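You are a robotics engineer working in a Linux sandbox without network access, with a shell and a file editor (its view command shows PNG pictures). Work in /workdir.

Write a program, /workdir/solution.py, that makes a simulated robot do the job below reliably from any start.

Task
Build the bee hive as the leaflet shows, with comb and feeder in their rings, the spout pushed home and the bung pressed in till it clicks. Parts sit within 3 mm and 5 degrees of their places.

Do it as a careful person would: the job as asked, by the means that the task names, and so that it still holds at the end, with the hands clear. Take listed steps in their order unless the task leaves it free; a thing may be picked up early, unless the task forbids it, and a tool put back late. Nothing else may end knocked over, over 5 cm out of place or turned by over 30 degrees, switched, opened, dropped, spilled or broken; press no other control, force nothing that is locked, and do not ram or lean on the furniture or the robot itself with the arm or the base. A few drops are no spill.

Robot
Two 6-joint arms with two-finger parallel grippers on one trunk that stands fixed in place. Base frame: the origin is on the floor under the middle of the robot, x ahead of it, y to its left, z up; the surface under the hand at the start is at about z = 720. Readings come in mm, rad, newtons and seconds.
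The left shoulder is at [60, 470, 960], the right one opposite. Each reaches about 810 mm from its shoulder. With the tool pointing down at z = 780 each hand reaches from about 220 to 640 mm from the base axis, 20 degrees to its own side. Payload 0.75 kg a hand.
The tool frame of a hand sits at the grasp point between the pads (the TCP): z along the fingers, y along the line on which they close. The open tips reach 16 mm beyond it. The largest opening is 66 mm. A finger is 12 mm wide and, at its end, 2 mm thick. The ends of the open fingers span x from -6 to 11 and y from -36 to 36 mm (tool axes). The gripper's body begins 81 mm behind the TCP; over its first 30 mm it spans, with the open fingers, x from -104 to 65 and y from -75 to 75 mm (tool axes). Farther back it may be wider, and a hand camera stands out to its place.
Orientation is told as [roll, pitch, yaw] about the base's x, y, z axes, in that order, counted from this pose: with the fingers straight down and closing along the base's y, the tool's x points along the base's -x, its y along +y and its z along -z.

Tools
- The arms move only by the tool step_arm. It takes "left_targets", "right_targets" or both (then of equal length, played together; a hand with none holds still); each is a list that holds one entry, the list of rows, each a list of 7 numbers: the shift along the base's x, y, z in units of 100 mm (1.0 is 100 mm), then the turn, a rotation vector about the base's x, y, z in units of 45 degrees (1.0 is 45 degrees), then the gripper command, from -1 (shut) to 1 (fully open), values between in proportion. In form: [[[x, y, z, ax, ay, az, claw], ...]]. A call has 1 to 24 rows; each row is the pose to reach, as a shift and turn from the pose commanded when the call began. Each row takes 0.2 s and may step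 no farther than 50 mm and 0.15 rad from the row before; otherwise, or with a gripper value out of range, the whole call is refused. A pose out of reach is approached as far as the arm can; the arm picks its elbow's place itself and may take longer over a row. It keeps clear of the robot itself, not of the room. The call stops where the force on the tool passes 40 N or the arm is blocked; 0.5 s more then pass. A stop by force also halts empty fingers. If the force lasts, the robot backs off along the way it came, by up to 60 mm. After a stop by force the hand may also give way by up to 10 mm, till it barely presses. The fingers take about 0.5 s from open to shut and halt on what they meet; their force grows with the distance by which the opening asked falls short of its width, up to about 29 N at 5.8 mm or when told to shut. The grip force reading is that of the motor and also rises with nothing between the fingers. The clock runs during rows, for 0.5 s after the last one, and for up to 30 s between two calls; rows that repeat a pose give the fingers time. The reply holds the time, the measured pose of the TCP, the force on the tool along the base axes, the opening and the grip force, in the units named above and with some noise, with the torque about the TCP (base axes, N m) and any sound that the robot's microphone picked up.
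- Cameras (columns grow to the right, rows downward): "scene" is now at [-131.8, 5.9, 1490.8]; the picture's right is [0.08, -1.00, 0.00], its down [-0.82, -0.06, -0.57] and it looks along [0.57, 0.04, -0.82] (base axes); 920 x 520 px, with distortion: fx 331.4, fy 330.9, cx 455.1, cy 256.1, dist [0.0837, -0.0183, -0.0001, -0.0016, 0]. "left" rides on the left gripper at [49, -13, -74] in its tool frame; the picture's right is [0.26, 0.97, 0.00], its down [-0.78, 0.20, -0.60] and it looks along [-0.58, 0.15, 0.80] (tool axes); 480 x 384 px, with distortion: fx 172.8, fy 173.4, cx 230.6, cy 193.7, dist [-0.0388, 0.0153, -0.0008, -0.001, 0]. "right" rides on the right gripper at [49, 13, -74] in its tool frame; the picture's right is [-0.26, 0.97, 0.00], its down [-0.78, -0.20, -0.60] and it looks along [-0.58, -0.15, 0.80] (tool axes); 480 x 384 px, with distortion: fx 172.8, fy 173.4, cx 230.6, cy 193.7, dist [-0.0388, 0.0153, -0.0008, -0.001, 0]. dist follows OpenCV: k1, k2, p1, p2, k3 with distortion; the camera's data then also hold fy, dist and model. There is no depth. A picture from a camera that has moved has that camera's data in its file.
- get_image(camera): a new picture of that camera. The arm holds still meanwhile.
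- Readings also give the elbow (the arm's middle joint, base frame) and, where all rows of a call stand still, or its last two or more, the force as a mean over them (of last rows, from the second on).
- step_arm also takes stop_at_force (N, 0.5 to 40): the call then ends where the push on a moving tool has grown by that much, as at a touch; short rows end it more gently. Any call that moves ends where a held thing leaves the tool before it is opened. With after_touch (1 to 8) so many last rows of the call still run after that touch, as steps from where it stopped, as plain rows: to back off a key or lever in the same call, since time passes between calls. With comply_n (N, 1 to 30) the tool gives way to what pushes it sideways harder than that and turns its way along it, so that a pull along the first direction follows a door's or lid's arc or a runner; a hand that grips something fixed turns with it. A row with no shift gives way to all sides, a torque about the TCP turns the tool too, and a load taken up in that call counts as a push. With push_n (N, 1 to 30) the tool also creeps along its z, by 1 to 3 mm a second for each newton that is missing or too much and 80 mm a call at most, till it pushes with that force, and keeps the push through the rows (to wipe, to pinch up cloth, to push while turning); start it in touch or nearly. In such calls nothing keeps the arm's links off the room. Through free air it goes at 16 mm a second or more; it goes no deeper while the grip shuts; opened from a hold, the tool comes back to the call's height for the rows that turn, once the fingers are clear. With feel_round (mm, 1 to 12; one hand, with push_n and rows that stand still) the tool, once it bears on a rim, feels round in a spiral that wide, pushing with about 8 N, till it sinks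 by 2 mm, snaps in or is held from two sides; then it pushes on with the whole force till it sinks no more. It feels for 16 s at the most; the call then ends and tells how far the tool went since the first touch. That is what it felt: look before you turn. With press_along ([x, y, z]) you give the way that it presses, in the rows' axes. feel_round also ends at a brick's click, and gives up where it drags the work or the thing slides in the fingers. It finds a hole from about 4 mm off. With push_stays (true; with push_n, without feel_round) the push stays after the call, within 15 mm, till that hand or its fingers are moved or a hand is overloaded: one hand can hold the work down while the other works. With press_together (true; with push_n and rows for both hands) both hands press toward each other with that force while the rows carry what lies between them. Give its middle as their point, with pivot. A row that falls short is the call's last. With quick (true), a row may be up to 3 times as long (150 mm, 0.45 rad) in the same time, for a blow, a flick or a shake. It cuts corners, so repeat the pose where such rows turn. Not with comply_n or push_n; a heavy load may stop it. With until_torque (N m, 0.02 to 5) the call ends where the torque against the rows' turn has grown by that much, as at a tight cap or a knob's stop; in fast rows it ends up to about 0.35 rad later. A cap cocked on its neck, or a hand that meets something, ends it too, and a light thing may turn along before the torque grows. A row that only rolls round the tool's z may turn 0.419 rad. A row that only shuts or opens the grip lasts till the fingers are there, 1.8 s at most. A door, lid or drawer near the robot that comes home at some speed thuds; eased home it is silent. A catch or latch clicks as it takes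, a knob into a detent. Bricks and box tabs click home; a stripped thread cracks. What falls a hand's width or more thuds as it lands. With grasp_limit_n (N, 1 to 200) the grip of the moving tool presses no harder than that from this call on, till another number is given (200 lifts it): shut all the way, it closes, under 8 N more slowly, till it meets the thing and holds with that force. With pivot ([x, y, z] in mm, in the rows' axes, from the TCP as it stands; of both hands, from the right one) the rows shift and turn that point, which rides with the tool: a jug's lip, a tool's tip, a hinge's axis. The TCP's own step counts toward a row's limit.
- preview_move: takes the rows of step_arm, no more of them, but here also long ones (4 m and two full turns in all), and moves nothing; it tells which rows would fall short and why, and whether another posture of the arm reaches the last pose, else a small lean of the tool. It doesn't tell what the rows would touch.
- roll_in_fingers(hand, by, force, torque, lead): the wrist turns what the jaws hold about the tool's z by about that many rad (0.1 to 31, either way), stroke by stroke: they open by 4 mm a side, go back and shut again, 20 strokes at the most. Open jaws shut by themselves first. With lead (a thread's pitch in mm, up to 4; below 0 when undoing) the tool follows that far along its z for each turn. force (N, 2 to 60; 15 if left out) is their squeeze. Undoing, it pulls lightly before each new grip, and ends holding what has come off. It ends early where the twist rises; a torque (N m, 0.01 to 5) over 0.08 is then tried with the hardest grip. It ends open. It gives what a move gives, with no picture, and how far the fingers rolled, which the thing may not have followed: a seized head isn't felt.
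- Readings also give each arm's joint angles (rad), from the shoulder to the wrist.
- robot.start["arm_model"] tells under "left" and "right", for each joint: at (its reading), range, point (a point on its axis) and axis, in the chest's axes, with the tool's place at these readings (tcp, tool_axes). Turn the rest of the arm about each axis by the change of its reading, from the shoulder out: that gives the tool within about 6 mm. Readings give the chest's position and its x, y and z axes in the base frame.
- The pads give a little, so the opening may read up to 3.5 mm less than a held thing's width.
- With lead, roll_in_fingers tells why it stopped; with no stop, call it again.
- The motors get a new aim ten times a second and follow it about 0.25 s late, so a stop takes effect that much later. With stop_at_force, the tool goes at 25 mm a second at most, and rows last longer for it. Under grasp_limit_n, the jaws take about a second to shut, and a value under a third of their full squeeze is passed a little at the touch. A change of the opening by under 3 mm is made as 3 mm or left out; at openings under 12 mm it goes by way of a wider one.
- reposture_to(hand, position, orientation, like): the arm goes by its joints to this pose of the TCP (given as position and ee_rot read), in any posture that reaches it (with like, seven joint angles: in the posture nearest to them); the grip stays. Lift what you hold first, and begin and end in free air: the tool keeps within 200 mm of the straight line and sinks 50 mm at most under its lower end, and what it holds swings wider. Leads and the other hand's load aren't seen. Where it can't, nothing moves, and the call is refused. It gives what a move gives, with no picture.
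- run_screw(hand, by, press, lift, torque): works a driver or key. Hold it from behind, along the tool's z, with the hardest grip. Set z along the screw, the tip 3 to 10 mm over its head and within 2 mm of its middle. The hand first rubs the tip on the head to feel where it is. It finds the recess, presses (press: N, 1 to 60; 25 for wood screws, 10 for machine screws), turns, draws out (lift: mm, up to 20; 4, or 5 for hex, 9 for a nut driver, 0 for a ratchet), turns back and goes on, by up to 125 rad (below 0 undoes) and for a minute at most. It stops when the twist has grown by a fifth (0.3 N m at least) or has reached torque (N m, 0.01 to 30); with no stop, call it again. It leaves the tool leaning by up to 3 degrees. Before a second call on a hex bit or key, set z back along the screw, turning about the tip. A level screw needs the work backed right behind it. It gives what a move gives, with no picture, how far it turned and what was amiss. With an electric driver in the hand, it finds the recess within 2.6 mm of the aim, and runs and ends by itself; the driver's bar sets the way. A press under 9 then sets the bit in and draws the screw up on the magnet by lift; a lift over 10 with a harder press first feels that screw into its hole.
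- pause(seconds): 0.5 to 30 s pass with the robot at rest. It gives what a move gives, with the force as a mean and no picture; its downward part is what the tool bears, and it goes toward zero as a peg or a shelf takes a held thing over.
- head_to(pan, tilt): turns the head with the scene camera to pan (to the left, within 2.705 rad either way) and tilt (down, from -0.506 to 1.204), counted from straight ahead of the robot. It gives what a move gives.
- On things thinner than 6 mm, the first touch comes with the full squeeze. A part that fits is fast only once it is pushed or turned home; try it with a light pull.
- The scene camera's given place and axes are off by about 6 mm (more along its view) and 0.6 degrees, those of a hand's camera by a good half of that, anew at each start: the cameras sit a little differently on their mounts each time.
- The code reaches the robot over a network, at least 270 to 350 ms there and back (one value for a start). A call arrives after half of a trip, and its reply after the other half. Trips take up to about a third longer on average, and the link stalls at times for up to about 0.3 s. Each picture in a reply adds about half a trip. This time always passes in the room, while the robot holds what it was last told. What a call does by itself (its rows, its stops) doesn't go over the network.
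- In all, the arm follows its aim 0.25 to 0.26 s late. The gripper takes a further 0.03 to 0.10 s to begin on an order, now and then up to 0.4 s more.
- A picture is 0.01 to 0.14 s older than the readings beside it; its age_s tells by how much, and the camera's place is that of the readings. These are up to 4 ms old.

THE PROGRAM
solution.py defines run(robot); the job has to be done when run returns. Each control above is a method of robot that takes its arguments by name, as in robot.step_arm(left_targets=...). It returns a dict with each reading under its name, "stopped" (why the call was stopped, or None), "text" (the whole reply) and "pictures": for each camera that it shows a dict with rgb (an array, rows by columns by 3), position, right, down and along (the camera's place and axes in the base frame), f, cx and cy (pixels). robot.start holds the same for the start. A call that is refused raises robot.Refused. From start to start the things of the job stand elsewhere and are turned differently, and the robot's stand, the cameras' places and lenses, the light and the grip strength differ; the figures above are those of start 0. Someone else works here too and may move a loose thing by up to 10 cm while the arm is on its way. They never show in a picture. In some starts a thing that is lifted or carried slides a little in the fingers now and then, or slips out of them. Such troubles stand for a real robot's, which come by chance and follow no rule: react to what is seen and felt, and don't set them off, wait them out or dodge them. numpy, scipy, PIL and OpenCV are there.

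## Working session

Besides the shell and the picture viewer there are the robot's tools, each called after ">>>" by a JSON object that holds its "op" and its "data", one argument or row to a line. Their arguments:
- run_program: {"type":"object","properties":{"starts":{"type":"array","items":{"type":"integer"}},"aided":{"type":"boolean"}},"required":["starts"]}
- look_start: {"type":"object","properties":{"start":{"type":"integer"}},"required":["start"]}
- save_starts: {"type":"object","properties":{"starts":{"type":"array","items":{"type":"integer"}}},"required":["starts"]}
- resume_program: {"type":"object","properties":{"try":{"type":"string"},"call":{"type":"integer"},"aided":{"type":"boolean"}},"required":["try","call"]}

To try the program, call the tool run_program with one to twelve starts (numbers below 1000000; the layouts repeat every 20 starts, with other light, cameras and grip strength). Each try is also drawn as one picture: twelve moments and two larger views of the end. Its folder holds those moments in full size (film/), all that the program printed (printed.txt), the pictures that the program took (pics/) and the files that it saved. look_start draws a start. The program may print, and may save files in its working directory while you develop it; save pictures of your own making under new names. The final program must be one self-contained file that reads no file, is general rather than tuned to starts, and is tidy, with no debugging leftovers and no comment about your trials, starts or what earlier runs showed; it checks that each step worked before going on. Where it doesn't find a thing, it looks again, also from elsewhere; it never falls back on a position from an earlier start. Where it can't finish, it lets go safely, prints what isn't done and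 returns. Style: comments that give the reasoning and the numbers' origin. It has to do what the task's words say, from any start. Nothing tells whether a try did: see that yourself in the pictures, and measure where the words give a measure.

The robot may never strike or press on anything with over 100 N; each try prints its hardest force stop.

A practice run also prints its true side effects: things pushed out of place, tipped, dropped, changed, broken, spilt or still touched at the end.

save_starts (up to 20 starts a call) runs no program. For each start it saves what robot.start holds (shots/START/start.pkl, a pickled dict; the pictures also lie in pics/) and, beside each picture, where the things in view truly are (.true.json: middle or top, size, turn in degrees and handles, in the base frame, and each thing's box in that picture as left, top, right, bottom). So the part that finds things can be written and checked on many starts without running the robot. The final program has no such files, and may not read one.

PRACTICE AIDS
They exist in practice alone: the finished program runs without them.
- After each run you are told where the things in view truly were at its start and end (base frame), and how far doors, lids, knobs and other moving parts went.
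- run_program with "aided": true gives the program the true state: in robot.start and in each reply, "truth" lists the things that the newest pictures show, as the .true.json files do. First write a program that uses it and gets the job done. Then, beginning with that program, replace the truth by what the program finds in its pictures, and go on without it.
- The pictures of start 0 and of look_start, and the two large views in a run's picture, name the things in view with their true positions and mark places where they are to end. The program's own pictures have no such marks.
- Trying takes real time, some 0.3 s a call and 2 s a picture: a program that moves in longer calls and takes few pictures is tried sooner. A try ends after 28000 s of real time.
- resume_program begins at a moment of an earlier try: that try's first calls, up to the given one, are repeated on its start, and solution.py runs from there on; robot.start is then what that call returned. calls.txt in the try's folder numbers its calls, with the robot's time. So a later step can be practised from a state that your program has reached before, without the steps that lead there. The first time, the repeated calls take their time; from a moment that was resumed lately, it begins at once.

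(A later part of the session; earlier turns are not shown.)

>>> {"op": "run_program", "data": {
  "starts": [400,401,402,403,404,405,406,407,408,409,410,411],
  "aided": true
}}

```text
start 400: the program ran to its end; ended at 868 s after 392 calls; force stops 0; side effects: none; picture: runs/051_start400/film.png
truly, at the start (base frame, mm): hive floor middle [509.0, 53.0, 738.0], turned 38.0 degrees; wax comb middle [582.0, 379.0, 744.0], turned 74.0 degrees; blue brood frame middle [426.0, 515.0, 762.0], turned 117.0 degrees; entrance spout middle [403.0, 266.0, 739.0], turned -92.0 degrees; green riser frame middle [565.0, 257.0, 756.0], turned -92.0 degrees; yellow honey frame middle [556.0, -146.0, 753.0], turned -89.0 degrees; yellow honey frame middle [401.0, -309.0, 753.0], turned -89.0 degrees; orange feeder middle [348.0, 22.0, 734.0], turned -127.0 degrees; hive lid middle [558.0, -346.0, 744.0], turned -101.0 degrees; cork bung middle [333.0, -184.0, 742.0], turned -111.0 degrees; honey board middle [483.0, -227.0, 735.0], turned -89.0 degrees; brood board middle [492.0, 339.0, 735.0], turned -92.0 degrees
truly, at the end (base frame, mm): hive floor middle [396.0, 57.0, 738.0], turned -135.0 degrees; blue brood frame middle [407.0, 47.0, 781.0], turned -134.0 degrees; entrance spout middle [357.0, 94.0, 768.0], turned -134.0 degrees; green riser frame middle [406.0, 47.0, 834.0], turned -134.0 degrees; yellow honey frame middle [406.0, 47.0, 916.0], turned -134.0 degrees; yellow honey frame middle [406.0, 47.0, 876.0], turned -134.0 degrees; hive lid middle [405.0, 47.0, 947.0], turned 46.0 degrees; cork bung middle [405.0, 47.0, 949.0], turned 168.0 degrees; corn mill crank middle [510.0, -629.0, 905.0], turned to -0.0 degrees (shut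 0.0, open 360.0); brood board middle [492.0, 339.0, 735.0], turned -92.0 degrees
truly, parts that move: corn mill crank turns from 0 (shut) to 360 (open) degrees: -0 at the start, -0 to -0 on the way, -0 at the end
The hive is built.
real 1305 s, cpu 88 s, calls 392 | [391]   miss bung [ 0.1 -0.  -0.6] 0.27

start 401: the program ran to its end; ended at 887 s after 410 calls; force stops 0; side effects: none; picture: runs/051_start401/film.png
truly, at the start (base frame, mm): hive floor middle [513.0, -39.0, 738.0], turned -90.0 degrees; wax comb middle [577.0, 290.0, 744.0], turned 177.0 degrees; blue brood frame middle [421.0, 400.0, 761.0], turned 111.0 degrees; entrance spout middle [379.0, 148.0, 739.0], turned -91.0 degrees; green riser frame middle [513.0, 139.0, 756.0], turned 154.0 degrees; yellow honey frame middle [540.0, -197.0, 753.0], turned 88.0 degrees; yellow honey frame middle [384.0, -314.0, 753.0], turned 95.0 degrees; orange feeder middle [648.0, -96.0, 734.0], turned 117.0 degrees; hive lid middle [426.0, -479.0, 743.0], turned -82.0 degrees; cork bung middle [393.0, -95.0, 734.0], turned -122.0 degrees; honey board middle [488.0, -315.0, 735.0], turned -92.0 degrees; brood board middle [468.0, 222.0, 735.0], turned -91.0 degrees
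truly, at the end (base frame, mm): hive floor middle [391.0, -33.0, 738.0], turned -151.0 degrees; blue brood frame middle [398.0, -46.0, 781.0], turned -150.0 degrees; entrance spout middle [364.0, 14.0, 768.0], turned -150.0 degrees; green riser frame middle [398.0, -46.0, 834.0], turned -151.0 degrees; yellow honey frame middle [397.0, -47.0, 876.0], turned 28.0 degrees; yellow honey frame middle [397.0, -47.0, 916.0], turned -152.0 degrees; hive lid middle [396.0, -47.0, 947.0], turned 28.0 degrees; cork bung middle [396.0, -47.0, 949.0], turned -139.0 degrees; corn mill crank middle [510.0, -729.0, 905.0], turned to -0.0 degrees (shut 0.0, open 360.0); honey board middle [488.0, -315.0, 735.0], turned -92.0 degrees
truly, parts that move: corn mill crank turns from 0 (shut) to 360 (open) degrees: -0 at the start, -0 to -0 on the way, -0 at the end; mailer right inner wall turns from 90 (shut) to 0 (open) degrees: 0 at the start, 0 to 0 on the way, 0 at the end
The hive is built.
real 1355 s, cpu 91 s, calls 410 | [409]   miss bung [ 0.   0.1 -0.6] 0.33

start 402: the program ran to its end; ended at 792 s after 370 calls; force stops 0; side effects: none; picture: runs/051_start402/film.png
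truly, at the start (base frame, mm): hive floor middle [477.0, -47.0, 738.0], turned -110.0 degrees; wax comb middle [585.0, 309.0, 744.0], turned 74.0 degrees; blue brood frame middle [397.0, 325.0, 763.0], turned 44.0 degrees; entrance spout middle [402.0, 201.0, 739.0], turned -97.0 degrees; green riser frame middle [562.0, 177.0, 756.0], turned -97.0 degrees; yellow honey frame middle [553.0, -234.0, 753.0], turned -85.0 degrees; yellow honey frame middle [386.0, -498.0, 752.0], turned 6.0 degrees; orange feeder middle [612.0, -111.0, 734.0], turned -74.0 degrees; hive lid middle [566.0, -393.0, 744.0], turned -85.0 degrees; cork bung middle [393.0, -237.0, 742.0], turned -70.0 degrees; honey board middle [485.0, -319.0, 735.0], turned -85.0 degrees
truly, at the end (base frame, mm): hive floor middle [408.0, -19.0, 738.0], turned -142.0 degrees; blue brood frame middle [417.0, -30.0, 781.0], turned -142.0 degrees; entrance spout middle [375.0, 24.0, 768.0], turned -142.0 degrees; green riser frame middle [417.0, -30.0, 834.0], turned -142.0 degrees; yellow honey frame middle [416.0, -30.0, 876.0], turned 38.0 degrees; yellow honey frame middle [417.0, -29.0, 916.0], turned -142.0 degrees; hive lid middle [416.0, -29.0, 947.0], turned 38.0 degrees; cork bung middle [416.0, -29.0, 949.0], turned -106.0 degrees; corn mill crank middle [510.0, -729.0, 905.0], turned to -0.0 degrees (shut 0.0, open 360.0); honey board middle [485.0, -319.0, 735.0], turned -85.0 degrees
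truly, parts that move: corn mill crank turns from 0 (shut) to 360 (open) degrees: -0 at the start, -0 to -0 on the way, -0 at the end
The hive is built.
real 1195 s, cpu 78 s, calls 370 | [369]   miss bung [ 0.1  0.1 -0.5] 0.26

start 403: the program ran to its end; ended at 815 s after 373 calls; force stops 0; side effects: none; picture: runs/051_start403/film.png
truly, at the start (base frame, mm): hive floor middle [496.0, -38.0, 738.0], turned -20.0 degrees; wax comb middle [564.0, 322.0, 744.0], turned -179.0 degrees; blue brood frame middle [440.0, 357.0, 763.0], turned -118.0 degrees; entrance spout middle [399.0, 191.0, 739.0], turned -90.0 degrees; green riser frame middle [561.0, 186.0, 756.0], turned -90.0 degrees; yellow honey frame middle [566.0, -228.0, 753.0], turned -90.0 degrees; yellow honey frame middle [410.0, -327.0, 753.0], turned -96.0 degrees; orange feeder middle [499.0, -491.0, 734.0], turned -118.0 degrees; hive lid middle [565.0, -388.0, 744.0], turned -90.0 degrees; cork bung middle [375.0, -82.0, 734.0], turned 140.0 degrees; honey board middle [491.0, -307.0, 735.0], turned -90.0 degrees; brood board middle [486.0, 266.0, 735.0], turned -90.0 degrees
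truly, at the end (base frame, mm): hive floor middle [397.0, -10.0, 738.0], turned -148.0 degrees; blue brood frame middle [404.0, -23.0, 781.0], turned -149.0 degrees; entrance spout middle [369.0, 36.0, 768.0], turned -149.0 degrees; green riser frame middle [404.0, -23.0, 834.0], turned -149.0 degrees; yellow honey frame middle [404.0, -24.0, 916.0], turned 31.0 degrees; yellow honey frame middle [404.0, -24.0, 876.0], turned 31.0 degrees; hive lid middle [405.0, -24.0, 947.0], turned -149.0 degrees; cork bung middle [405.0, -24.0, 949.0], turned 85.0 degrees; corn mill crank middle [510.0, -729.0, 905.0], turned to -0.0 degrees (shut 0.0, open 360.0)
truly, parts that move: corn mill crank turns from 0 (shut) to 360 (open) degrees: -0 at the start, -0 to -0 on the way, -0 at the end
Setback: the lid is not where it was
The hive is built.
real 1221 s, cpu 92 s, calls 373 | [372]   miss bung [ 0.1 -0.2 -0.4] 0.31

start 404: the program ran to its end; ended at 827 s after 383 calls; force stops 0; side effects: none; picture: runs/051_start404/film.png
truly, at the start (base frame, mm): hive floor middle [413.0, -52.0, 738.0], turned 79.0 degrees; wax comb middle [574.0, 292.0, 744.0], turned -175.0 degrees; blue brood frame middle [395.0, 329.0, 763.0], turned 23.0 degrees; entrance spout middle [357.0, 177.0, 739.0], turned -95.0 degrees; green riser frame middle [477.0, 137.0, 756.0], turned -94.0 degrees; yellow honey frame middle [514.0, -255.0, 753.0], turned -173.0 degrees; yellow honey frame middle [356.0, -454.0, 753.0], turned -90.0 degrees; orange feeder middle [370.0, -172.0, 734.0], turned -176.0 degrees; hive lid middle [514.0, -455.0, 744.0], turned -90.0 degrees; cork bung middle [279.0, -101.0, 734.0], turned 81.0 degrees; honey board middle [440.0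, -375.0, 735.0], turned -90.0 degrees; brood board middle [451.0, 244.0, 735.0], turned -95.0 degrees; bee hive leaflet middle [749.0, -131.0, 853.0], turned -88.0 degrees; corn mill crank middle [460.0, -779.0, 905.0], turned to -0.0 degrees (shut 0.0, open 360.0)
truly, at the end (base frame, mm): hive floor middle [357.0, -53.0, 738.0], turned -144.0 degrees; blue brood frame middle [366.0, -65.0, 781.0], turned -144.0 degrees; entrance spout middle [325.0, -9.0, 768.0], turned -144.0 degrees; green riser frame middle [366.0, -64.0, 834.0], turned -144.0 degrees; yellow honey frame middle [367.0, -63.0, 916.0], turned -143.0 degrees; yellow honey frame middle [366.0, -64.0, 876.0], turned 36.0 degrees; hive lid middle [367.0, -63.0, 947.0], turned 37.0 degrees; cork bung middle [367.0, -63.0, 949.0], turned 79.0 degrees; corn mill crank middle [460.0, -779.0, 905.0], turned to -0.0 degrees (shut 0.0, open 360.0); honey board middle [440.0, -375.0, 735.0], turned -90.0 degrees
truly, parts that move: corn mill crank turns from 0 (shut) to 360 (open) degrees: -0 at the start, -0 to -0 on the way, -0 at the end
The hive is built.
real 1258 s, cpu 85 s, calls 383 | [382]   miss bung [ 0.   0.  -0.5] 0.08

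start 405: the program ran to its end; ended at 856 s after 398 calls; force stops 0; side effects: none; picture: runs/051_start405/film.png
truly, at the start (base frame, mm): hive floor middle [498.0, 43.0, 738.0], turned 75.0 degrees; wax comb middle [595.0, 417.0, 744.0], turned -156.0 degrees; blue brood frame middle [400.0, 468.0, 762.0], turned -135.0 degrees; entrance spout middle [401.0, 228.0, 739.0], turned -87.0 degrees; green riser frame middle [538.0, 264.0, 756.0], turned 149.0 degrees; yellow honey frame middle [527.0, -134.0, 753.0], turned 161.0 degrees; yellow honey frame middle [375.0, -378.0, 753.0], turned 118.0 degrees; orange feeder middle [352.0, -78.0, 742.0], turned 75.0 degrees; hive lid middle [563.0, -319.0, 744.0], turned 75.0 degrees; cork bung middle [342.0, -177.0, 742.0], turned 103.0 degrees; honey board middle [493.0, -222.0, 735.0], turned -90.0 degrees; brood board middle [484.0, 308.0, 735.0], turned -87.0 degrees
truly, at the end (base frame, mm): hive floor middle [394.0, 57.0, 738.0], turned -145.0 degrees; blue brood frame middle [402.0, 45.0, 781.0], turned -145.0 degrees; entrance spout middle [363.0, 101.0, 768.0], turned -145.0 degrees; green riser frame middle [402.0, 45.0, 834.0], turned 35.0 degrees; yellow honey frame middle [402.0, 45.0, 876.0], turned -144.0 degrees; yellow honey frame middle [402.0, 44.0, 916.0], turned 36.0 degrees; hive lid middle [402.0, 44.0, 947.0], turned 36.0 degrees; cork bung middle [402.0, 44.0, 949.0], turned 23.0 degrees; corn mill crank middle [510.0, -629.0, 905.0], turned to -0.0 degrees (shut 0.0, open 360.0); brood board middle [484.0, 308.0, 735.0], turned -86.0 degrees
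truly, parts that move: corn mill crank turns from 0 (shut) to 360 (open) degrees: -0 at the start, -0 to -0 on the way, -0 at the end
Setback: the fingers missed the floor
The hive is built.
real 1229 s, cpu 92 s, calls 398 | [397]   miss bung [ 0.1  0.1 -0.5] 0.24

start 406: the program ran to its end; ended at 805 s after 369 calls; force stops 0; side effects: none; picture: runs/051_start406/film.png
truly, at the start (base frame, mm): hive floor middle [534.0, -65.0, 738.0], turned -77.0 degrees; wax comb middle [597.0, 294.0, 744.0], turned 86.0 degrees; blue brood frame middle [360.0, 377.0, 762.0], turned 7.0 degrees; entrance spout middle [410.0, 174.0, 739.0], turned -89.0 degrees; green riser frame middle [572.0, 172.0, 756.0], turned -89.0 degrees; yellow honey frame middle [558.0, -261.0, 753.0], turned -94.0 degrees; yellow honey frame middle [389.0, -394.0, 753.0], turned 80.0 degrees; orange feeder middle [346.0, -280.0, 742.0], turned -75.0 degrees; hive lid middle [549.0, -421.0, 744.0], turned -94.0 degrees; cork bung middle [386.0, -99.0, 734.0], turned -8.0 degrees; honey board middle [479.0, -336.0, 735.0], turned -94.0 degrees; brood board middle [496.0, 251.0, 735.0], turned -89.0 degrees
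truly, at the end (base frame, mm): hive floor middle [395.0, -34.0, 738.0], turned -147.0 degrees; blue brood frame middle [403.0, -47.0, 781.0], turned -147.0 degrees; entrance spout middle [366.0, 10.0, 768.0], turned -147.0 degrees; green riser frame middle [404.0, -47.0, 834.0], turned -147.0 degrees; yellow honey frame middle [404.0, -48.0, 916.0], turned 33.0 degrees; yellow honey frame middle [404.0, -48.0, 876.0], turned 33.0 degrees; hive lid middle [404.0, -49.0, 947.0], turned 33.0 degrees; cork bung middle [404.0, -49.0, 949.0], turned 32.0 degrees; corn mill crank middle [510.0, -729.0, 905.0], turned to -0.0 degrees (shut 0.0, open 360.0); honey board middle [479.0, -336.0, 735.0], turned -94.0 degrees
truly, parts that move: corn mill crank turns from 0 (shut) to 360 (open) degrees: -0 at the start, -0 to -0 on the way, -0 at the end
The hive is built.
real 1205 s, cpu 79 s, calls 369 | [368]   miss bung [-0.1  0.2 -0.3] 0.15

start 407: the program ran to its end; ended at 917 s after 410 calls; force stops 0; side effects: none; picture: runs/051_start407/film.png
truly, at the start (base frame, mm): hive floor middle [507.0, -41.0, 738.0], turned 29.0 degrees; wax comb middle [603.0, 289.0, 744.0], turned 19.0 degrees; blue brood frame middle [395.0, 275.0, 763.0], turned -60.0 degrees; entrance spout middle [414.0, 150.0, 739.0], turned -87.0 degrees; green riser frame middle [576.0, 154.0, 756.0], turned -87.0 degrees; yellow honey frame middle [570.0, -235.0, 753.0], turned -90.0 degrees; yellow honey frame middle [412.0, -395.0, 753.0], turned -90.0 degrees; orange feeder middle [345.0, -194.0, 742.0], turned 92.0 degrees; hive lid middle [570.0, -395.0, 744.0], turned -90.0 degrees; cork bung middle [310.0, -392.0, 734.0], turned -150.0 degrees;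 honey board middle [495.0, -315.0, 735.0], turned -90.0 degrees; brood board middle [497.0, 230.0, 735.0], turned -87.0 degrees
truly, at the end (base frame, mm): hive floor middle [415.0, -35.0, 738.0], turned -148.0 degrees; blue brood frame middle [422.0, -47.0, 781.0], turned -148.0 degrees; entrance spout middle [386.0, 11.0, 768.0], turned -148.0 degrees; green riser frame middle [422.0, -47.0, 834.0], turned -148.0 degrees; yellow honey frame middle [421.0, -46.0, 916.0], turned 32.0 degrees; yellow honey frame middle [422.0, -47.0, 876.0], turned 32.0 degrees; hive lid middle [421.0, -46.0, 947.0], turned 32.0 degrees; cork bung middle [420.0, -46.0, 949.0], turned 11.0 degrees; corn mill crank middle [510.0, -729.0, 905.0], turned to -0.0 degrees (shut 0.0, open 360.0)
truly, parts that move: corn mill crank turns from 0 (shut) to 360 (open) degrees: -0 at the start, -0 to -0 on the way, -0 at the end
Setback: the right arm stopped in row 12 (right hand): the held thing left the tool; the commanded pose is now the measured one
The hive is built.
real 1338 s, cpu 85 s, calls 410 | [409]   miss bung [ 0.  -0.  -0.3] 0.37

start 408: the program ran to its end; ended at 1494 s after 498 calls; force stops 0; side effects: none; picture: runs/051_start408/film.png
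truly, at the start (base frame, mm): hive floor middle [511.0, -92.0, 738.0], turned 154.0 degrees; wax comb middle [570.0, 260.0, 744.0], turned -120.0 degrees; blue brood frame middle [396.0, 309.0, 763.0], turned 171.0 degrees; entrance spout middle [390.0, 149.0, 739.0], turned -99.0 degrees; green riser frame middle [553.0, 141.0, 756.0], turned 161.0 degrees; yellow honey frame middle [571.0, -332.0, 753.0], turned -88.0 degrees; yellow honey frame middle [419.0, -498.0, 753.0], turned -88.0 degrees; orange feeder middle [677.0, -165.0, 734.0], turned 82.0 degrees; hive lid middle [586.0, -553.0, 744.0], turned 3.0 degrees; cork bung middle [329.0, -109.0, 734.0], turned -179.0 degrees; honey board middle [499.0, -415.0, 735.0], turned -88.0 degrees; brood board middle [488.0, 211.0, 735.0], turned -99.0 degrees
truly, at the end (base frame, mm): hive floor middle [401.0, -91.0, 738.0], turned -145.0 degrees; blue brood frame middle [410.0, -104.0, 781.0], turned -145.0 degrees; entrance spout middle [371.0, -47.0, 768.0], turned -145.0 degrees; green riser frame middle [409.0, -103.0, 834.0], turned -145.0 degrees; yellow honey frame middle [409.0, -103.0, 916.0], turned -145.0 degrees; yellow honey frame middle [409.0, -103.0, 876.0], turned 35.0 degrees; hive lid middle [409.0, -103.0, 947.0], turned 35.0 degrees; cork bung middle [409.0, -103.0, 949.0], turned 179.0 degrees; corn mill crank middle [510.0, -779.0, 905.0], turned to -0.0 degrees (shut 0.0, open 360.0); honey board middle [499.0, -415.0, 735.0], turned -88.0 degrees
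truly, parts that move: corn mill crank turns from 0 (shut) to 360 (open) degrees: -0 at the start, -0 to -0 on the way, -0 at the end; mailer right inner wall turns from 90 (shut) to 0 (open) degrees: 0 at the start, 0 to 0 on the way, 0 at the end; mailer left inner wall turns from 90 (shut) to 0 (open) degrees: 0 at the start, 0 to 0 on the way, 0 at the end
Setback: the bung is not where it was
The hive is built.
real 1997 s, cpu 464 s, calls 498 | [497]   miss bung [ 0.  -0.1 -0.4] 0.27

start 409: the program ran to its end; ended at 908 s after 429 calls; force stops 0; side effects: none; picture: runs/051_start409/film.png
truly, at the start (base frame, mm): hive floor middle [552.0, -5.0, 738.0], turned -58.0 degrees; wax comb middle [597.0, 346.0, 744.0], turned -91.0 degrees; blue brood frame middle [425.0, 335.0, 763.0], turned -69.0 degrees; entrance spout middle [433.0, 192.0, 739.0], turned -91.0 degrees; green riser frame middle [595.0, 186.0, 756.0], turned -91.0 degrees; yellow honey frame middle [581.0, -223.0, 753.0], turned -93.0 degrees; yellow honey frame middle [381.0, -393.0, 753.0], turned -159.0 degrees; orange feeder middle [347.0, -87.0, 734.0], turned 172.0 degrees; hive lid middle [563.0, -396.0, 744.0], turned 84.0 degrees; cork bung middle [491.0, -156.0, 742.0], turned 168.0 degrees; honey board middle [502.0, -299.0, 735.0], turned -93.0 degrees
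truly, at the end (base frame, mm): hive floor middle [418.0, -9.0, 738.0], turned -144.0 degrees; blue brood frame middle [427.0, -22.0, 781.0], turned -144.0 degrees; entrance spout middle [387.0, 34.0, 768.0], turned -144.0 degrees; green riser frame middle [427.0, -22.0, 834.0], turned -144.0 degrees; yellow honey frame middle [426.0, -22.0, 916.0], turned -144.0 degrees; yellow honey frame middle [426.0, -22.0, 876.0], turned 36.0 degrees; hive lid middle [425.0, -22.0, 947.0], turned -144.0 degrees; cork bung middle [425.0, -22.0, 949.0], turned 147.0 degrees; corn mill crank middle [510.0, -729.0, 905.0], turned to -0.0 degrees (shut 0.0, open 360.0)
truly, parts that move: corn mill crank turns from 0 (shut) to 360 (open) degrees: -0 at the start, -0 to -0 on the way, -0 at the end
Setback: the second yellow frame is not where it was
The hive is built.
real 1337 s, cpu 91 s, calls 429 | [428]   miss bung [ 0.1 -0.  -0.5] 0.11

start 410: the program ran to its end; ended at 868 s after 403 calls; force stops 0; side effects: none; picture: runs/051_start410/film.png
truly, at the start (base frame, mm): hive floor middle [489.0, -2.0, 738.0], turned 86.0 degrees; wax comb middle [579.0, 328.0, 744.0], turned 156.0 degrees; blue brood frame middle [411.0, 319.0, 763.0], turned 11.0 degrees; entrance spout middle [400.0, 193.0, 739.0], turned -90.0 degrees; green riser frame middle [523.0, 153.0, 756.0], turned -180.0 degrees; yellow honey frame middle [565.0, -234.0, 753.0], turned -88.0 degrees; yellow honey frame middle [379.0, -440.0, 753.0], turned 86.0 degrees; orange feeder middle [326.0, -67.0, 734.0], turned -73.0 degrees; hive lid middle [570.0, -394.0, 744.0], turned -88.0 degrees; cork bung middle [382.0, -187.0, 742.0], turned 116.0 degrees; honey board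 middle [492.0, -316.0, 735.0], turned -88.0 degrees; brood board middle [487.0, 269.0, 735.0], turned -90.0 degrees
truly, at the end (base frame, mm): hive floor middle [398.0, -14.0, 738.0], turned -145.0 degrees; blue brood frame middle [406.0, -27.0, 781.0], turned -145.0 degrees; entrance spout middle [367.0, 29.0, 768.0], turned -145.0 degrees; green riser frame middle [407.0, -27.0, 834.0], turned -145.0 degrees; yellow honey frame middle [407.0, -28.0, 876.0], turned 35.0 degrees; yellow honey frame middle [407.0, -28.0, 916.0], turned -145.0 degrees; hive lid middle [406.0, -29.0, 947.0], turned 36.0 degrees; cork bung middle [406.0, -29.0, 949.0], turned 76.0 degrees; corn mill crank middle [510.0, -729.0, 905.0], turned to -0.0 degrees (shut 0.0, open 360.0)
truly, parts that move: corn mill crank turns from 0 (shut) to 360 (open) degrees: -0 at the start, -0 to -0 on the way, -0 at the end
The hive is built.
real 1290 s, cpu 86 s, calls 403 | [402]   miss bung [ 0.1  0.1 -0.3] 0.17

start 411: the program ran to its end; ended at 894 s after 417 calls; force stops 0; side effects: none; picture: runs/051_start411/film.png
truly, at the start (base frame, mm): hive floor middle [549.0, -8.0, 738.0], turned 87.0 degrees; wax comb middle [592.0, 303.0, 744.0], turned 57.0 degrees; blue brood frame middle [536.0, 427.0, 761.0], turned -85.0 degrees; entrance spout middle [422.0, 162.0, 739.0], turned -85.0 degrees; green riser frame middle [584.0, 171.0, 756.0], turned -85.0 degrees; yellow honey frame middle [506.0, -248.0, 753.0], turned 179.0 degrees; yellow honey frame middle [413.0, -403.0, 753.0], turned -88.0 degrees; orange feeder middle [417.0, -86.0, 734.0], turned 120.0 degrees; hive lid middle [572.0, -489.0, 742.0], turned -10.0 degrees; cork bung middle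 [636.0, -129.0, 734.0], turned 94.0 degrees; honey board middle [494.0, -320.0, 735.0], turned -88.0 degrees; brood board middle [502.0, 244.0, 735.0], turned -85.0 degrees
truly, at the end (base frame, mm): hive floor middle [409.0, -35.0, 738.0], turned -144.0 degrees; blue brood frame middle [417.0, -47.0, 781.0], turned -144.0 degrees; entrance spout middle [377.0, 8.0, 768.0], turned -144.0 degrees; green riser frame middle [417.0, -48.0, 834.0], turned -144.0 degrees; yellow honey frame middle [418.0, -48.0, 916.0], turned -144.0 degrees; yellow honey frame middle [418.0, -48.0, 876.0], turned 36.0 degrees; hive lid middle [418.0, -49.0, 947.0], turned 36.0 degrees; cork bung middle [418.0, -49.0, 949.0], turned 112.0 degrees; corn mill crank middle [510.0, -729.0, 905.0], turned to -0.0 degrees (shut 0.0, open 360.0); honey board middle [494.0, -320.0, 735.0], turned -88.0 degrees
truly, parts that move: corn mill crank turns from 0 (shut) to 360 (open) degrees: -0 at the start, -0 to -0 on the way, -0 at the end
Setback: the right arm stopped in row 22 (right hand): the held thing left the tool; the commanded pose is now the measured one
The hive is built.
real 1330 s, cpu 89 s, calls 417 | [416]   miss bung [ 0.1  0.1 -0.5] 0.13
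```

```bash
cd /workdir/dev; diff -r ../src ../src_038 && echo same; sed -i "s/for group in .*/for group in (['04[3-8]'],['049'],['051']):/" m11.py; python3 m11.py; python3 m10.py 051
```

```text
same
['04[3-8]']
   comb 38 mean [-0.61  0.85] rms 1.68 top [2.69 2.67 2.47 2.45 2.35]
   blue 38 mean [0.11 0.03] rms 0.88 top [1.45 1.42 1.38 1.28 1.28]
   green 38 mean [0.18 0.01] rms 1.03 top [1.98 1.54 1.45 1.42 1.38]
   y1 36 mean [ 0.07 -0.03] rms 1.30 top [2.37 2.27 1.98 1.98 1.8 ]
   y2 36 mean [ 0.03 -0.01] rms 1.51 top [2.98 2.32 2.27 2.21 2.21]
   feeder 36 mean [-0.25  0.33] rms 2.28 top [3.57 3.39 3.17 3.13 3.13]
   lid 36 mean [-0.17  0.14] rms 1.76 top [3.19 2.98 2.79 2.73 2.49]
   bung 36 mean [-0.13  0.1 ] rms 1.76 top [3.19 2.98 2.79 2.73 2.49]
['049']
   comb 10 mean [-0.77  0.76] rms 1.81 top [2.8  2.25 2.1  1.99 1.9 ]
   blue 9 mean [0.33 0.04] rms 0.73 top [1.43 0.76 0.74 0.68 0.67]
   green 9 mean [0.36 0.28] rms 1.18 top [1.73 1.61 1.43 1.24 1.22]
   y1 9 mean [0.17 0.39] rms 1.35 top [1.84 1.73 1.68 1.28 1.24]
   y2 9 mean [0.33 0.68] rms 1.86 top [2.69 2.28 2.   2.   1.73]
   feeder 9 mean [-0.05  0.27] rms 2.07 top [3.24 2.76 2.59 2.1  1.71]
   lid 9 mean [0.22 0.49] rms 1.74 top [2.64 2.28 2.06 1.84 1.76]
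   bung 9 mean [0.22 0.49] rms 1.74 top [2.64 2.28 2.06 1.84 1.76]
['051']
   comb 12 mean [-0.73  1.05] rms 1.67 top [2.5  1.94 1.9  1.88 1.66]
   blue 12 mean [ 0.24 -0.13] rms 0.79 top [1.19 0.99 0.93 0.88 0.85]
   green 12 mean [ 0.19 -0.22] rms 0.91 top [1.19 1.19 1.15 0.99 0.93]
   y1 12 mean [ 0.5  -0.03] rms 1.27 top [1.76 1.64 1.59 1.55 1.48]
   y2 12 mean [ 0.34 -0.11] rms 1.61 top [2.6  2.44 1.84 1.76 1.64]
   feeder 12 mean [ 0.76 -0.57] rms 1.98 top [3.41 3.08 2.62 2.43 2.28]
   lid 12 mean [ 0.75 -0.1 ] rms 2.07 top [2.78 2.6  2.56 2.44 2.44]
   bung 12 mean [ 0.82 -0.15] rms 2.16 top [3.41 2.78 2.56 2.44 2.44]
051 13 rms 1.270977818604485 max 2.23606797749979 share>=2 0.15384615384615385
```

```bash
cd /workdir/dev; grep -n "=== step\|SETBACK\|CRASH" ../runs/051_start408/notes.txt | cut -c1-160; grep -c CRASH ../runs/051*/notes.txt
```

```text
25:[6] === step 0 survey t=10 cpu=11
41:[39] === step 1 clear_site t=109 cpu=19
58:[58] === step 2 lay_floor t=146 cpu=22
69:[73] === step 3 ('comb',) t=179 cpu=24
98:[99] === step 4 ('blue frame',) t=237 cpu=30
129:[129] === step 5 ('spout',) t=305 cpu=35
188:[194] === step 6 ('green frame',) t=446 cpu=44
231:[219] === step 7 ('first yellow frame',) t=503 cpu=51
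274:[245] === step 8 ('second yellow frame',) t=561 cpu=57
337:[280] === step 9 ('feeder',) t=638 cpu=65
400:[332] === step 10 ('lid',) t=746 cpu=77
440:[361] === step 11 ('bung',) t=806 cpu=82
602:[377] SETBACK the bung is not where it was
603:[379] === step 11 ('bung',) t=912 cpu=147
../runs/051_start400/notes.txt:0
../runs/051_start401/notes.txt:0
../runs/051_start402/notes.txt:0
../runs/051_start403/notes.txt:0
../runs/051_start404/notes.txt:0
../runs/051_start405/notes.txt:0
../runs/051_start406/notes.txt:0
../runs/051_start407/notes.txt:0
../runs/051_start408/notes.txt:0
../runs/051_start409/notes.txt:0
../runs/051_start410/notes.txt:0
../runs/051_start411/notes.txt:0
```

```bash
cd /workdir/dev; python3 m8.py 043 >/dev/null; python3 - <<'E'
from lib import *
D=pickle.load(open('m8.pkl','rb'))
for z,nm,step in ((916,'second yellow frame',9),(781,'blue frame',9),(834,'green frame',9),(876,'first yellow frame',9)):
    A=np.array([np.r_[o[step]['est'][nm],o[step]['true'][z]] for r,o in D if step in o and z in o[step].get('true',{}) and nm in o[step]['est'] and norm(o[step]['true'][z])<8])
    e,t=A[:,:2],A[:,2:]
    print(nm,len(A),'est mean',e.mean(0),'true mean',t.mean(0),'sd est',e.std(0),'sd true',t.std(0),'slope',[round(np.polyfit(e[:,i],t[:,i],1)[0],2) for i in (0,1)],'corr',[round(np.corrcoef(e[:,i],t[:,i])[0,1],2) for i in (0,1)])
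for r,o in D:
    if r[:3]=='051' and 10 in o and 910 in o[10].get('true',{}): print(r[-3:],'y2 est',o[9]['est']['second yellow frame'],'y2 true',o[10]['true'].get(916),'feeder true',o[10]['true'][910], 'est',o[10]['est']['feeder'])
E
./n.sh 051_start408 361 470 | grep -v "FAIL" | head -70
```

```text
second yellow frame 57 est mean [-0.5   0.71] true mean [-0.44  0.01] sd est [0.73 0.69] sd true [0.92 1.08] slope [np.float64(0.71), np.float64(0.82)] corr [np.float64(0.57), np.float64(0.52)]
blue frame 57 est mean [-0.18  0.31] true mean [0.22 0.05] sd est [0.25 0.15] sd true [0.6  0.47] slope [np.float64(-0.01), np.float64(-0.12)] corr [np.float64(-0.0), np.float64(-0.04)]
green frame 57 est mean [-0.36  0.67] true mean [0.11 0.04] sd est [0.45 0.3 ] sd true [0.71 0.76] slope [np.float64(0.21), np.float64(0.72)] corr [np.float64(0.13), np.float64(0.29)]
first yellow frame 57 est mean [-0.51  0.53] true mean [-0.2   0.01] sd est [0.53 0.55] sd true [0.77 0.95] slope [np.float64(0.53), np.float64(1.04)] corr [np.float64(0.37), np.float64(0.6)]
400 y2 est [0.77 0.8 ] y2 true [-0.71 -0.15] feeder true [-0.71  1.26] est [1.07 1.4 ]
401 y2 est [-0.   -0.13] y2 true [-0.69  0.25] feeder true [ 0.18 -0.24] est [ 0.65 -0.17]
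402 y2 est [-0.63  0.11] y2 true [-1.11 -0.18] feeder true [-1.55 -2.37] est [-0.76 -0.7 ]
403 y2 est [-1.42  0.53] y2 true [ 1.8 -0.8] feeder true [ 1.8 -0.8] est [-0.73  0.05]
404 y2 est [-1.07 -0.23] y2 true [-1.62 -0.22] feeder true [-0.82 -0.81] est [-0.4  -0.41]
405 y2 est [-1.15  0.88] y2 true [-0.49 -0.01] feeder true [-1.06 -0.83] est [-1.57  0.85]
406 y2 est [-1.46  0.49] y2 true [0.08 1.64] feeder true [1.75 0.55] est [0.51 0.62]
407 y2 est [-1.38  1.33] y2 true [ 1.27 -1.64] feeder true [ 1.59 -3.02] est [-0.88 -0.64]
408 y2 est [-0.41  0.3 ] y2 true [ 0.33 -0.58] feeder true [ 1.15 -1.16] est [ 0.12 -0.14]
409 y2 est [ 0.62 -0.09] y2 true [1.17 0.22] feeder true [ 0.58 -0.59] est [ 0.68 -0.33]
410 y2 est [-1.43  1.57] y2 true [-0.16  2.2 ] feeder true [0.08 0.81] est [-1.1   0.75]
411 y2 est [-0.43  1.31] y2 true [0.36 0.81] feeder true [-0.23 -0.  ] est [-0.86  0.91]
[361]   search scene bung [(0.4, [444.0, -364.0, 724.0], 1), (0.4, [445.0, -364.0, 724.0], 1)]
[361] === step 11 ('bung',) t=806 cpu=82
[363]   search right bung []
[365]   search scene bung [(0.46, [314.0, 287.0, 732.0], 0), (0.45, [313.0, 283.0, 732.0], 0)]
[367]   search left bung [(0.24, [313.0, 199.0, 732.0], 0), (0.22, [328.0, 355.0, 738.0], 0)]
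[371]   search right bung [(0.36, [315.0, 300.0, 732.0], 0), (0.34, [315.0, 299.0, 732.0], 0)]
[373]   search right bung [(0.32, [317.0, 306.0, 732.0], 0), (0.31, [317.0, 308.0, 732.0], 0)]
[373]   miss bung [  97.5 -408.1 -203.1] 63.94
[373] plan bung left 0.15 G [ 4.  0. 30.] z [-0.64 -0.   -0.77] goal [315. 305. 732.]
[373] plan bung left 0.57 G [ 5.  0. 29.] z [-0.71 -0.   -0.71] goal [ 412. -103.  939.]
[377]   search left bung [(0.28, [320.0, 313.0, 738.0], 0), (0.28, [322.0, 329.0, 738.0], 0)]
[377] SETBACK the bung is not where it was
[379] === step 11 ('bung',) t=912 cpu=147
[381]   search left bung [(0.28, [335.0, 213.0, 732.0], 0), (0.28, [335.0, 215.0, 732.0], 0)]
[383]   search left bung [(0.27, [352.0, 329.0, 732.0], 0), (0.27, [352.0, 329.0, 732.0], 0)]
[387]   search right bung [(0.32, [316.0, 322.0, 732.0], 0), (0.32, [316.0, 318.0, 732.0], 0)]
[389]   search right bung [(0.3, [316.0, 303.0, 732.0], 0), (0.3, [305.0, 225.0, 732.0], 0)]
[392]   search right bung [(0.23, [326.0, 182.0, 738.0], 0), (0.23, [325.0, 320.0, 738.0], 0)]
[395]   search right bung [(0.3, [316.0, 308.0, 732.0], 0), (0.29, [317.0, 301.0, 732.0], 0)]
[398]   search scene bung [(0.44, [313.0, 287.0, 732.0], 0), (0.44, [314.0, 306.0, 732.0], 0)]
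[400]   search left bung [(0.29, [333.0, 201.0, 732.0], 0), (0.29, [333.0, 205.0, 732.0], 0)]
[402]   search left bung [(0.24, [332.0, 223.0, 732.0], 0), (0.24, [332.0, 207.0, 732.0], 0)]
[404]   search left bung [(0.32, [312.0, 311.0, 732.0], 0), (0.31, [313.0, 311.0, 732.0], 0)]
[406]   search left bung [(0.32, [324.0, 217.0, 738.0], 0), (0.32, [325.0, 223.0, 738.0], 0)]
[410]   search right bung [(0.37, [315.0, 306.0, 732.0], 0), (0.37, [315.0, 306.0, 732.0], 0)]
[412]   search right bung [(0.3, [304.0, 215.0, 732.0], 0), (0.3, [316.0, 301.0, 732.0], 0)]
[415]   search right bung [(0.23, [325.0, 177.0, 738.0], 0), (0.23, [324.0, 177.0, 738.0], 0)]
[418]   search right bung [(0.31, [313.0, 300.0, 732.0], 0), (0.27, [293.0, 184.0, 732.0], 0)]
[422]   search left bung [(0.31, [368.0, 3.0, 732.0], 0), (0.3, [636.0, 358.0, 732.0], 0)]
[424]   search left bung [(0.23, [615.0, 425.0, 738.0], 0), (0.23, [614.0, 424.0, 738.0], 0)]
[427]   search left bung [(0.24, [666.0, 329.0, 738.0], 0), (0.23, [693.0, 346.0, 724.0], 1)]
[429]   search left bung [(0.25, [588.0, 429.0, 732.0], 0), (0.25, [588.0, 400.0, 732.0], 0)]
[432]   search left bung [(0.24, [581.0, 401.0, 738.0], 0), (0.24, [637.0, 382.0, 738.0], 0)]
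[435]   search left bung [(0.35, [326.0, 168.0, 732.0], 0), (0.35, [327.0, 202.0, 732.0], 0)]
[437]   search left bung [(0.31, [330.0, 183.0, 732.0], 0), (0.3, [331.0, 191.0, 732.0], 0)]
[439]   search left bung [(0.3, [310.0, 290.0, 732.0], 0), (0.3, [310.0, 294.0, 732.0], 0)]
[441]   search left bung [(0.35, [325.0, 211.0, 738.0], 0), (0.32, [325.0, 213.0, 738.0], 0)]
[445]   search right bung [(0.3, [319.0, 326.0, 732.0], 0), (0.25, [291.0, 176.0, 738.0], 0)]
[447]   search right bung [(0.31, [316.0, 310.0, 732.0], 0), (0.31, [316.0, 316.0, 732.0], 0)]
[450]   search right bung [(0.46, [531.0, -326.0, 724.0], 1), (0.39, [541.0, -310.0, 732.0], 0)]
[452]   search right bung [(0.43, [532.0, -330.0, 724.0], 1), (0.42, [531.0, -330.0, 724.0], 1)]
[454]   search right bung [(0.49, [531.0, -326.0, 724.0], 1), (0.48, [531.0, -326.0, 724.0], 1)]
[454]   miss bung [ 117.1 -225.6 -207.5] 0.04
[454] plan bung right 0.00 G [ 3.  1. 30.] z [ 0.  0. -1.] goal [ 529. -328.  728.]
[454] plan bung right 0.38 G [ 3.  1. 30.] z [ 0.  0. -1.] goal [ 412. -103.  939.]
[460] grip right (0, 200) 26.40 33.10
```

```bash
cd /workdir/dev; ./n.sh 051_start408 361 377 all | head -60; python3 k54.py 051_start408 330 460 bung | head; python3 - <<'E'
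from lib import *
R=Run('051_start408')
ims={n:cv2.imread(R.pics[n][1]) for n in (363,365,367,371,373)}
s=cv2.resize(ims[365][130:400,220:700],(960,540),interpolation=cv2.INTER_CUBIC)
g=np.vstack([np.hstack([ims[363],ims[367]]),np.hstack([ims[371],ims[373]])])
cv2.imwrite('v.png',np.vstack([s,g]))
E
```

```text
[361] === step 11 ('bung',) t=806 cpu=82
[363]   track right bung FAIL met 0.17 sc 0.02 sh 1.00 chi -1
[363]   search right bung []
[363]   track right bung FAIL met 0.18 sc 0.04 sh 1.00 chi -1
[363]   track right bung FAIL met 0.20 sc 0.05 sh 1.00 chi -1
[363]   track right bung FAIL met 0.20 sc 0.05 sh 1.00 chi -1
[363]   track right bung FAIL met 0.21 sc 0.05 sh 1.00 chi -1
[363]   track right bung FAIL met 0.19 sc 0.05 sh 1.00 chi -1
[363]   track right bung FAIL met 0.22 sc 0.05 sh 1.00 chi -1
[363]   track right bung FAIL met 0.23 sc 0.02 sh 1.00 chi -1
[363]   track right bung FAIL met 0.19 sc 0.04 sh 1.00 chi -1
[363]   track right bung FAIL met 0.18 sc 0.04 sh 1.00 chi -1
[363]   track right bung FAIL met 0.19 sc 0.03 sh 1.00 chi -1
[363]   track right bung FAIL met 0.22 sc 0.04 sh 1.00 chi -1
[363]   track right bung FAIL met 0.19 sc 0.04 sh 1.00 chi -1
[363]   track right bung FAIL met 0.19 sc 0.04 sh 1.00 chi -1
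[363]   track right bung FAIL met 0.22 sc 0.05 sh 1.00 chi -1
[363]   track right bung FAIL met 0.16 sc 0.04 sh 1.00 chi -1
[363]   track right bung FAIL met 0.20 sc 0.05 sh 1.00 chi -1
[363]   track right bung FAIL met 0.24 sc 0.03 sh 1.00 chi -1
[363]   track right bung FAIL met 0.19 sc 0.05 sh 1.00 chi -1
[363]   track right bung FAIL met 0.20 sc 0.05 sh 1.00 chi -1
[363]   track right bung FAIL met 0.22 sc 0.05 sh 1.00 chi -1
[367]   search left bung [(0.24, [313.0, 199.0, 732.0], 0), (0.22, [328.0, 355.0, 738.0], 0)]
[367]   track left bung FAIL met 0.24 sc 0.15 sh 0.37 chi -1
[367]   track left bung FAIL met 0.32 sc 0.25 sh 0.90 chi -1
[367]   track left bung FAIL met 0.32 sc 0.15 sh 1.00 chi -1
[367]   track left bung FAIL met 0.31 sc 0.15 sh 1.00 chi -1
[367]   track left bung ok met 0.39 sc 0.14 sh 0.76 chi 3 r [ 6.7 -6.9  0.3] [ 6.5 -2.7  0. ]
[367]   track left bung ok met 0.39 sc 0.14 sh 0.76 chi 2 r [ 6.6 -6.8  0.3] [ 6.5 -2.7  0. ]
[367]   track left bung FAIL met 0.00 sc 0.00 sh 0.00 chi -1
[367]   track left bung FAIL met 0.00 sc 0.00 sh 0.00 chi -1
[367]   track left bung FAIL met 0.00 sc 0.00 sh 0.00 chi -1
[367]   track left bung FAIL met 0.00 sc 0.00 sh 0.00 chi -1
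[367]   track left bung FAIL met 0.00 sc 0.00 sh 0.00 chi -1
[367]   track left bung FAIL met 0.00 sc 0.00 sh 0.00 chi -1
[367]   track left bung FAIL met 0.00 sc 0.00 sh 0.00 chi -1
[367]   track left bung FAIL met 0.00 sc 0.00 sh 0.00 chi -1
[367]   track left bung FAIL met 0.00 sc 0.00 sh 0.00 chi -1
[367]   track left bung FAIL met 0.00 sc 0.00 sh 0.00 chi -1
[367]   track left bung FAIL met 0.00 sc 0.00 sh 0.00 chi -1
[367]   track left bung FAIL met 0.00 sc 0.00 sh 0.00 chi -1
[367]   track left bung FAIL met 0.00 sc 0.00 sh 0.00 chi -1
[367]   track left bung FAIL met 0.00 sc 0.00 sh 0.00 chi -1
[367]   track left bung FAIL met 0.00 sc 0.00 sh 0.00 chi -1
[367]   track left bung FAIL met 0.00 sc 0.00 sh 0.00 chi -1
[367]   track left bung FAIL met 0.00 sc 0.00 sh 0.00 chi -1
[367]   track left bung FAIL met 0.00 sc 0.00 sh 0.00 chi -1
[367]   track left bung FAIL met 0.00 sc 0.00 sh 0.00 chi -1
[367]   track left bung FAIL met 0.00 sc 0.00 sh 0.00 chi -1
[371]   search right bung [(0.36, [315.0, 300.0, 732.0], 0), (0.34, [315.0, 299.0, 732.0], 0)]
[371]   track right bung ok met 0.34 sc 0.36 sh 1.00 chi 1 r [-5.9 -6.7 -0.3] [ 2.5  1.3 -2.9]
[371]   track right bung ok met 0.35 sc 0.34 sh 1.00 chi 1 r [-7.5 -5.3 -0.3] [ 2.5  1.5 -3.7]
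[371]   track right bung ok met 0.34 sc 0.36 sh 1.00 chi 2 r [-6.9 -4.7 -0.6] [ 2.3  1.5 -0.5]
[371]   track right bung ok met 0.33 sc 0.36 sh 1.00 chi 1 r [-5.2 -3.4 -0.5] [ 1.9  1.3 -1.1]
[371]   track right bung FAIL met 0.17 sc 0.02 sh 1.00 chi -1
[371]   track right bung FAIL met 0.24 sc 0.02 sh 1.00 chi -1
[371]   track right bung FAIL met 0.20 sc 0.02 sh 1.00 chi -1
[371]   track right bung FAIL met 0.18 sc 0.02 sh 1.00 chi -1
[371]   track right bung FAIL met 0.17 sc 0.02 sh 1.00 chi -1
332 cork bung [439.0, -362.0, 742.0] 140 [28.0, 28.0, 28.0]
363 cork bung [528.0, -330.0, 742.0] 140 [28.0, 28.0, 28.0]
```

View /workdir/dev/v.png

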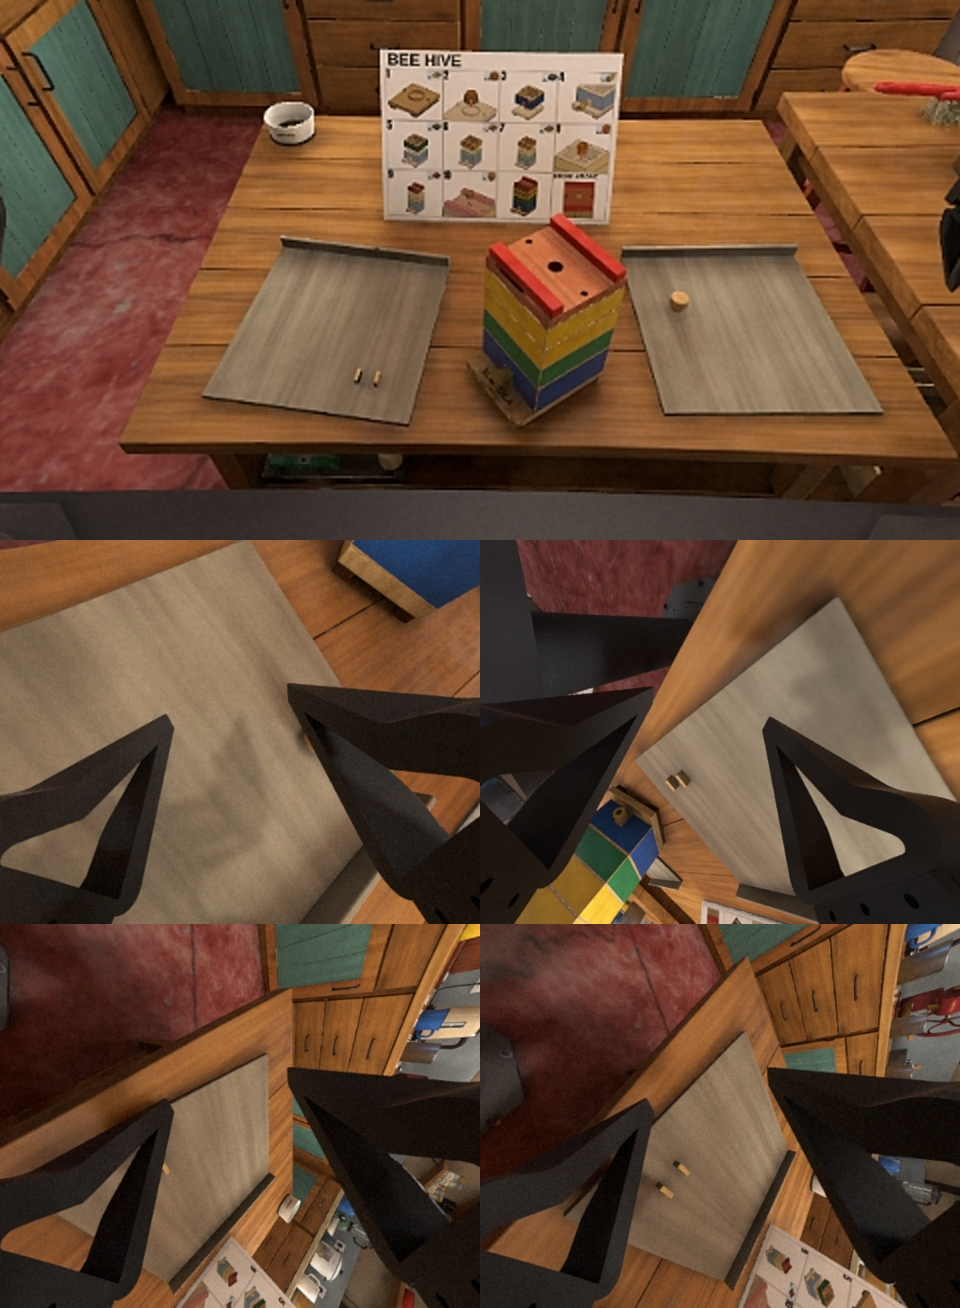

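```bash
cd /workdir/dev; cat > t.py <<'E'
from ed import *
sub('g_job.py','''        world = self.world
        for side in SIDES:
            self.park(side)
        picture = self.picture('scene')
        if 'scene camera' not in world.local:''','''        world, picture = self.world, self.head_view()
        if 'scene camera' not in world.local:''')
sub('g_job.py','''    def overview(self):
        """Parks the arms and brings the layout up to date from the scene camera."""''','''    def head_view(self):
        for side in SIDES:
            self.park(side)
        return self.picture('scene')

    def overview(self):
        """Parks the arms and brings the layout up to date from the scene camera."""''')
sub('g_job.py','''        for side in SIDES:
            self.park(side)
        yield self.picture('scene')
''','''        yield self.head_view()
''')
span('g_job.py','''    def make_sure_of(self, name):''','''    def survey(self):''','''    def make_sure_of(self, name):
        """Sees a part from near by. If it isn't where it seemed, searches round that place, then the table."""
        world = self.world
        near = [(world.pose(name)[:3, 3], MOVED)] if name in world.local else []
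        if name in self.inspected or (near and self.inspect_anyhow(name)):
            return
        world.forget(name)
        self.mistrust(name)

        def found_in(picture, circles=()):
            if self.look_for(picture, name, circles) and self.inspect_anyhow(name):
                return True
            world.forget(name)
            return False

        if not (near and found_in(self.head_view(), near)) and not any(map(found_in, self.wide_views())):
            raise Setback(f'the {name} is nowhere to be seen')

''')
sub('g_job.py','''self.look_for(picture, name, [(world.pose(name)[:3, 3], 130)]))''','''self.look_for(picture, name, [(world.pose(name)[:3, 3], MOVED)]))''')
sub('g_job.py','''ATTEMPTS = 6
''','''ATTEMPTS = 6
MOVED = 130     # mm round its last place within which a part is sought first: someone may move it by 100
''')
sub('g_job.py','''(world.pose('floor') - self.seat(name))[:3, 3], -0.7, 0.7)''','''(world.pose('blue frame') - self.seat(name))[:3, 3], -0.7, 0.7)''')
E
python3 t.py; awk 'length>120{print FILENAME": "FNR}' ../src/*.py; python3 mk.py 99 051_start408 11
```

```text
resume 051_start408 call 361
```

>>> {"op": "resume_program", "data": {
  "try": "051_start408",
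  "call": 361,
  "aided": true
}}

```text
start 408: the program ran to its end; ended at 1850 s after 168 calls; force stops 0; side effects: none; picture: runs/052_start408/film.png
truly, at the start (base frame, mm): hive floor middle [511.0, -92.0, 738.0], turned 154.0 degrees; wax comb middle [570.0, 260.0, 744.0], turned -120.0 degrees; blue brood frame middle [396.0, 309.0, 763.0], turned 171.0 degrees; entrance spout middle [390.0, 149.0, 739.0], turned -99.0 degrees; green riser frame middle [553.0, 141.0, 756.0], turned 161.0 degrees; yellow honey frame middle [571.0, -332.0, 753.0], turned -88.0 degrees; yellow honey frame middle [419.0, -498.0, 753.0], turned -88.0 degrees; orange feeder middle [677.0, -165.0, 734.0], turned 82.0 degrees; hive lid middle [586.0, -553.0, 744.0], turned 3.0 degrees; cork bung middle [329.0, -109.0, 734.0], turned -179.0 degrees; honey board middle [499.0, -415.0, 735.0], turned -88.0 degrees; brood board middle [488.0, 211.0, 735.0], turned -99.0 degrees
truly, at the end (base frame, mm): hive floor middle [402.0, -91.0, 738.0], turned -145.0 degrees; blue brood frame middle [410.0, -104.0, 781.0], turned -145.0 degrees; entrance spout middle [371.0, -47.0, 768.0], turned -145.0 degrees; green riser frame middle [409.0, -103.0, 834.0], turned -145.0 degrees; yellow honey frame middle [409.0, -103.0, 916.0], turned -145.0 degrees; yellow honey frame middle [409.0, -103.0, 876.0], turned 35.0 degrees; hive lid middle [409.0, -102.0, 947.0], turned 35.0 degrees; cork bung middle [409.0, -102.0, 949.0], turned 180.0 degrees; corn mill crank middle [510.0, -779.0, 905.0], turned to -0.0 degrees (shut 0.0, open 360.0); honey board middle [499.0, -415.0, 735.0], turned -88.0 degrees
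truly, parts that move: corn mill crank turns from 0 (shut) to 360 (open) degrees: -0 at the start, -0 to -0 on the way, -0 at the end
Setback: the bung is not where it was
The hive is built.
real 1371 s, cpu 679 s, calls 529 | [528]   miss bung [ 0.   0.  -0.5] 0.23
```

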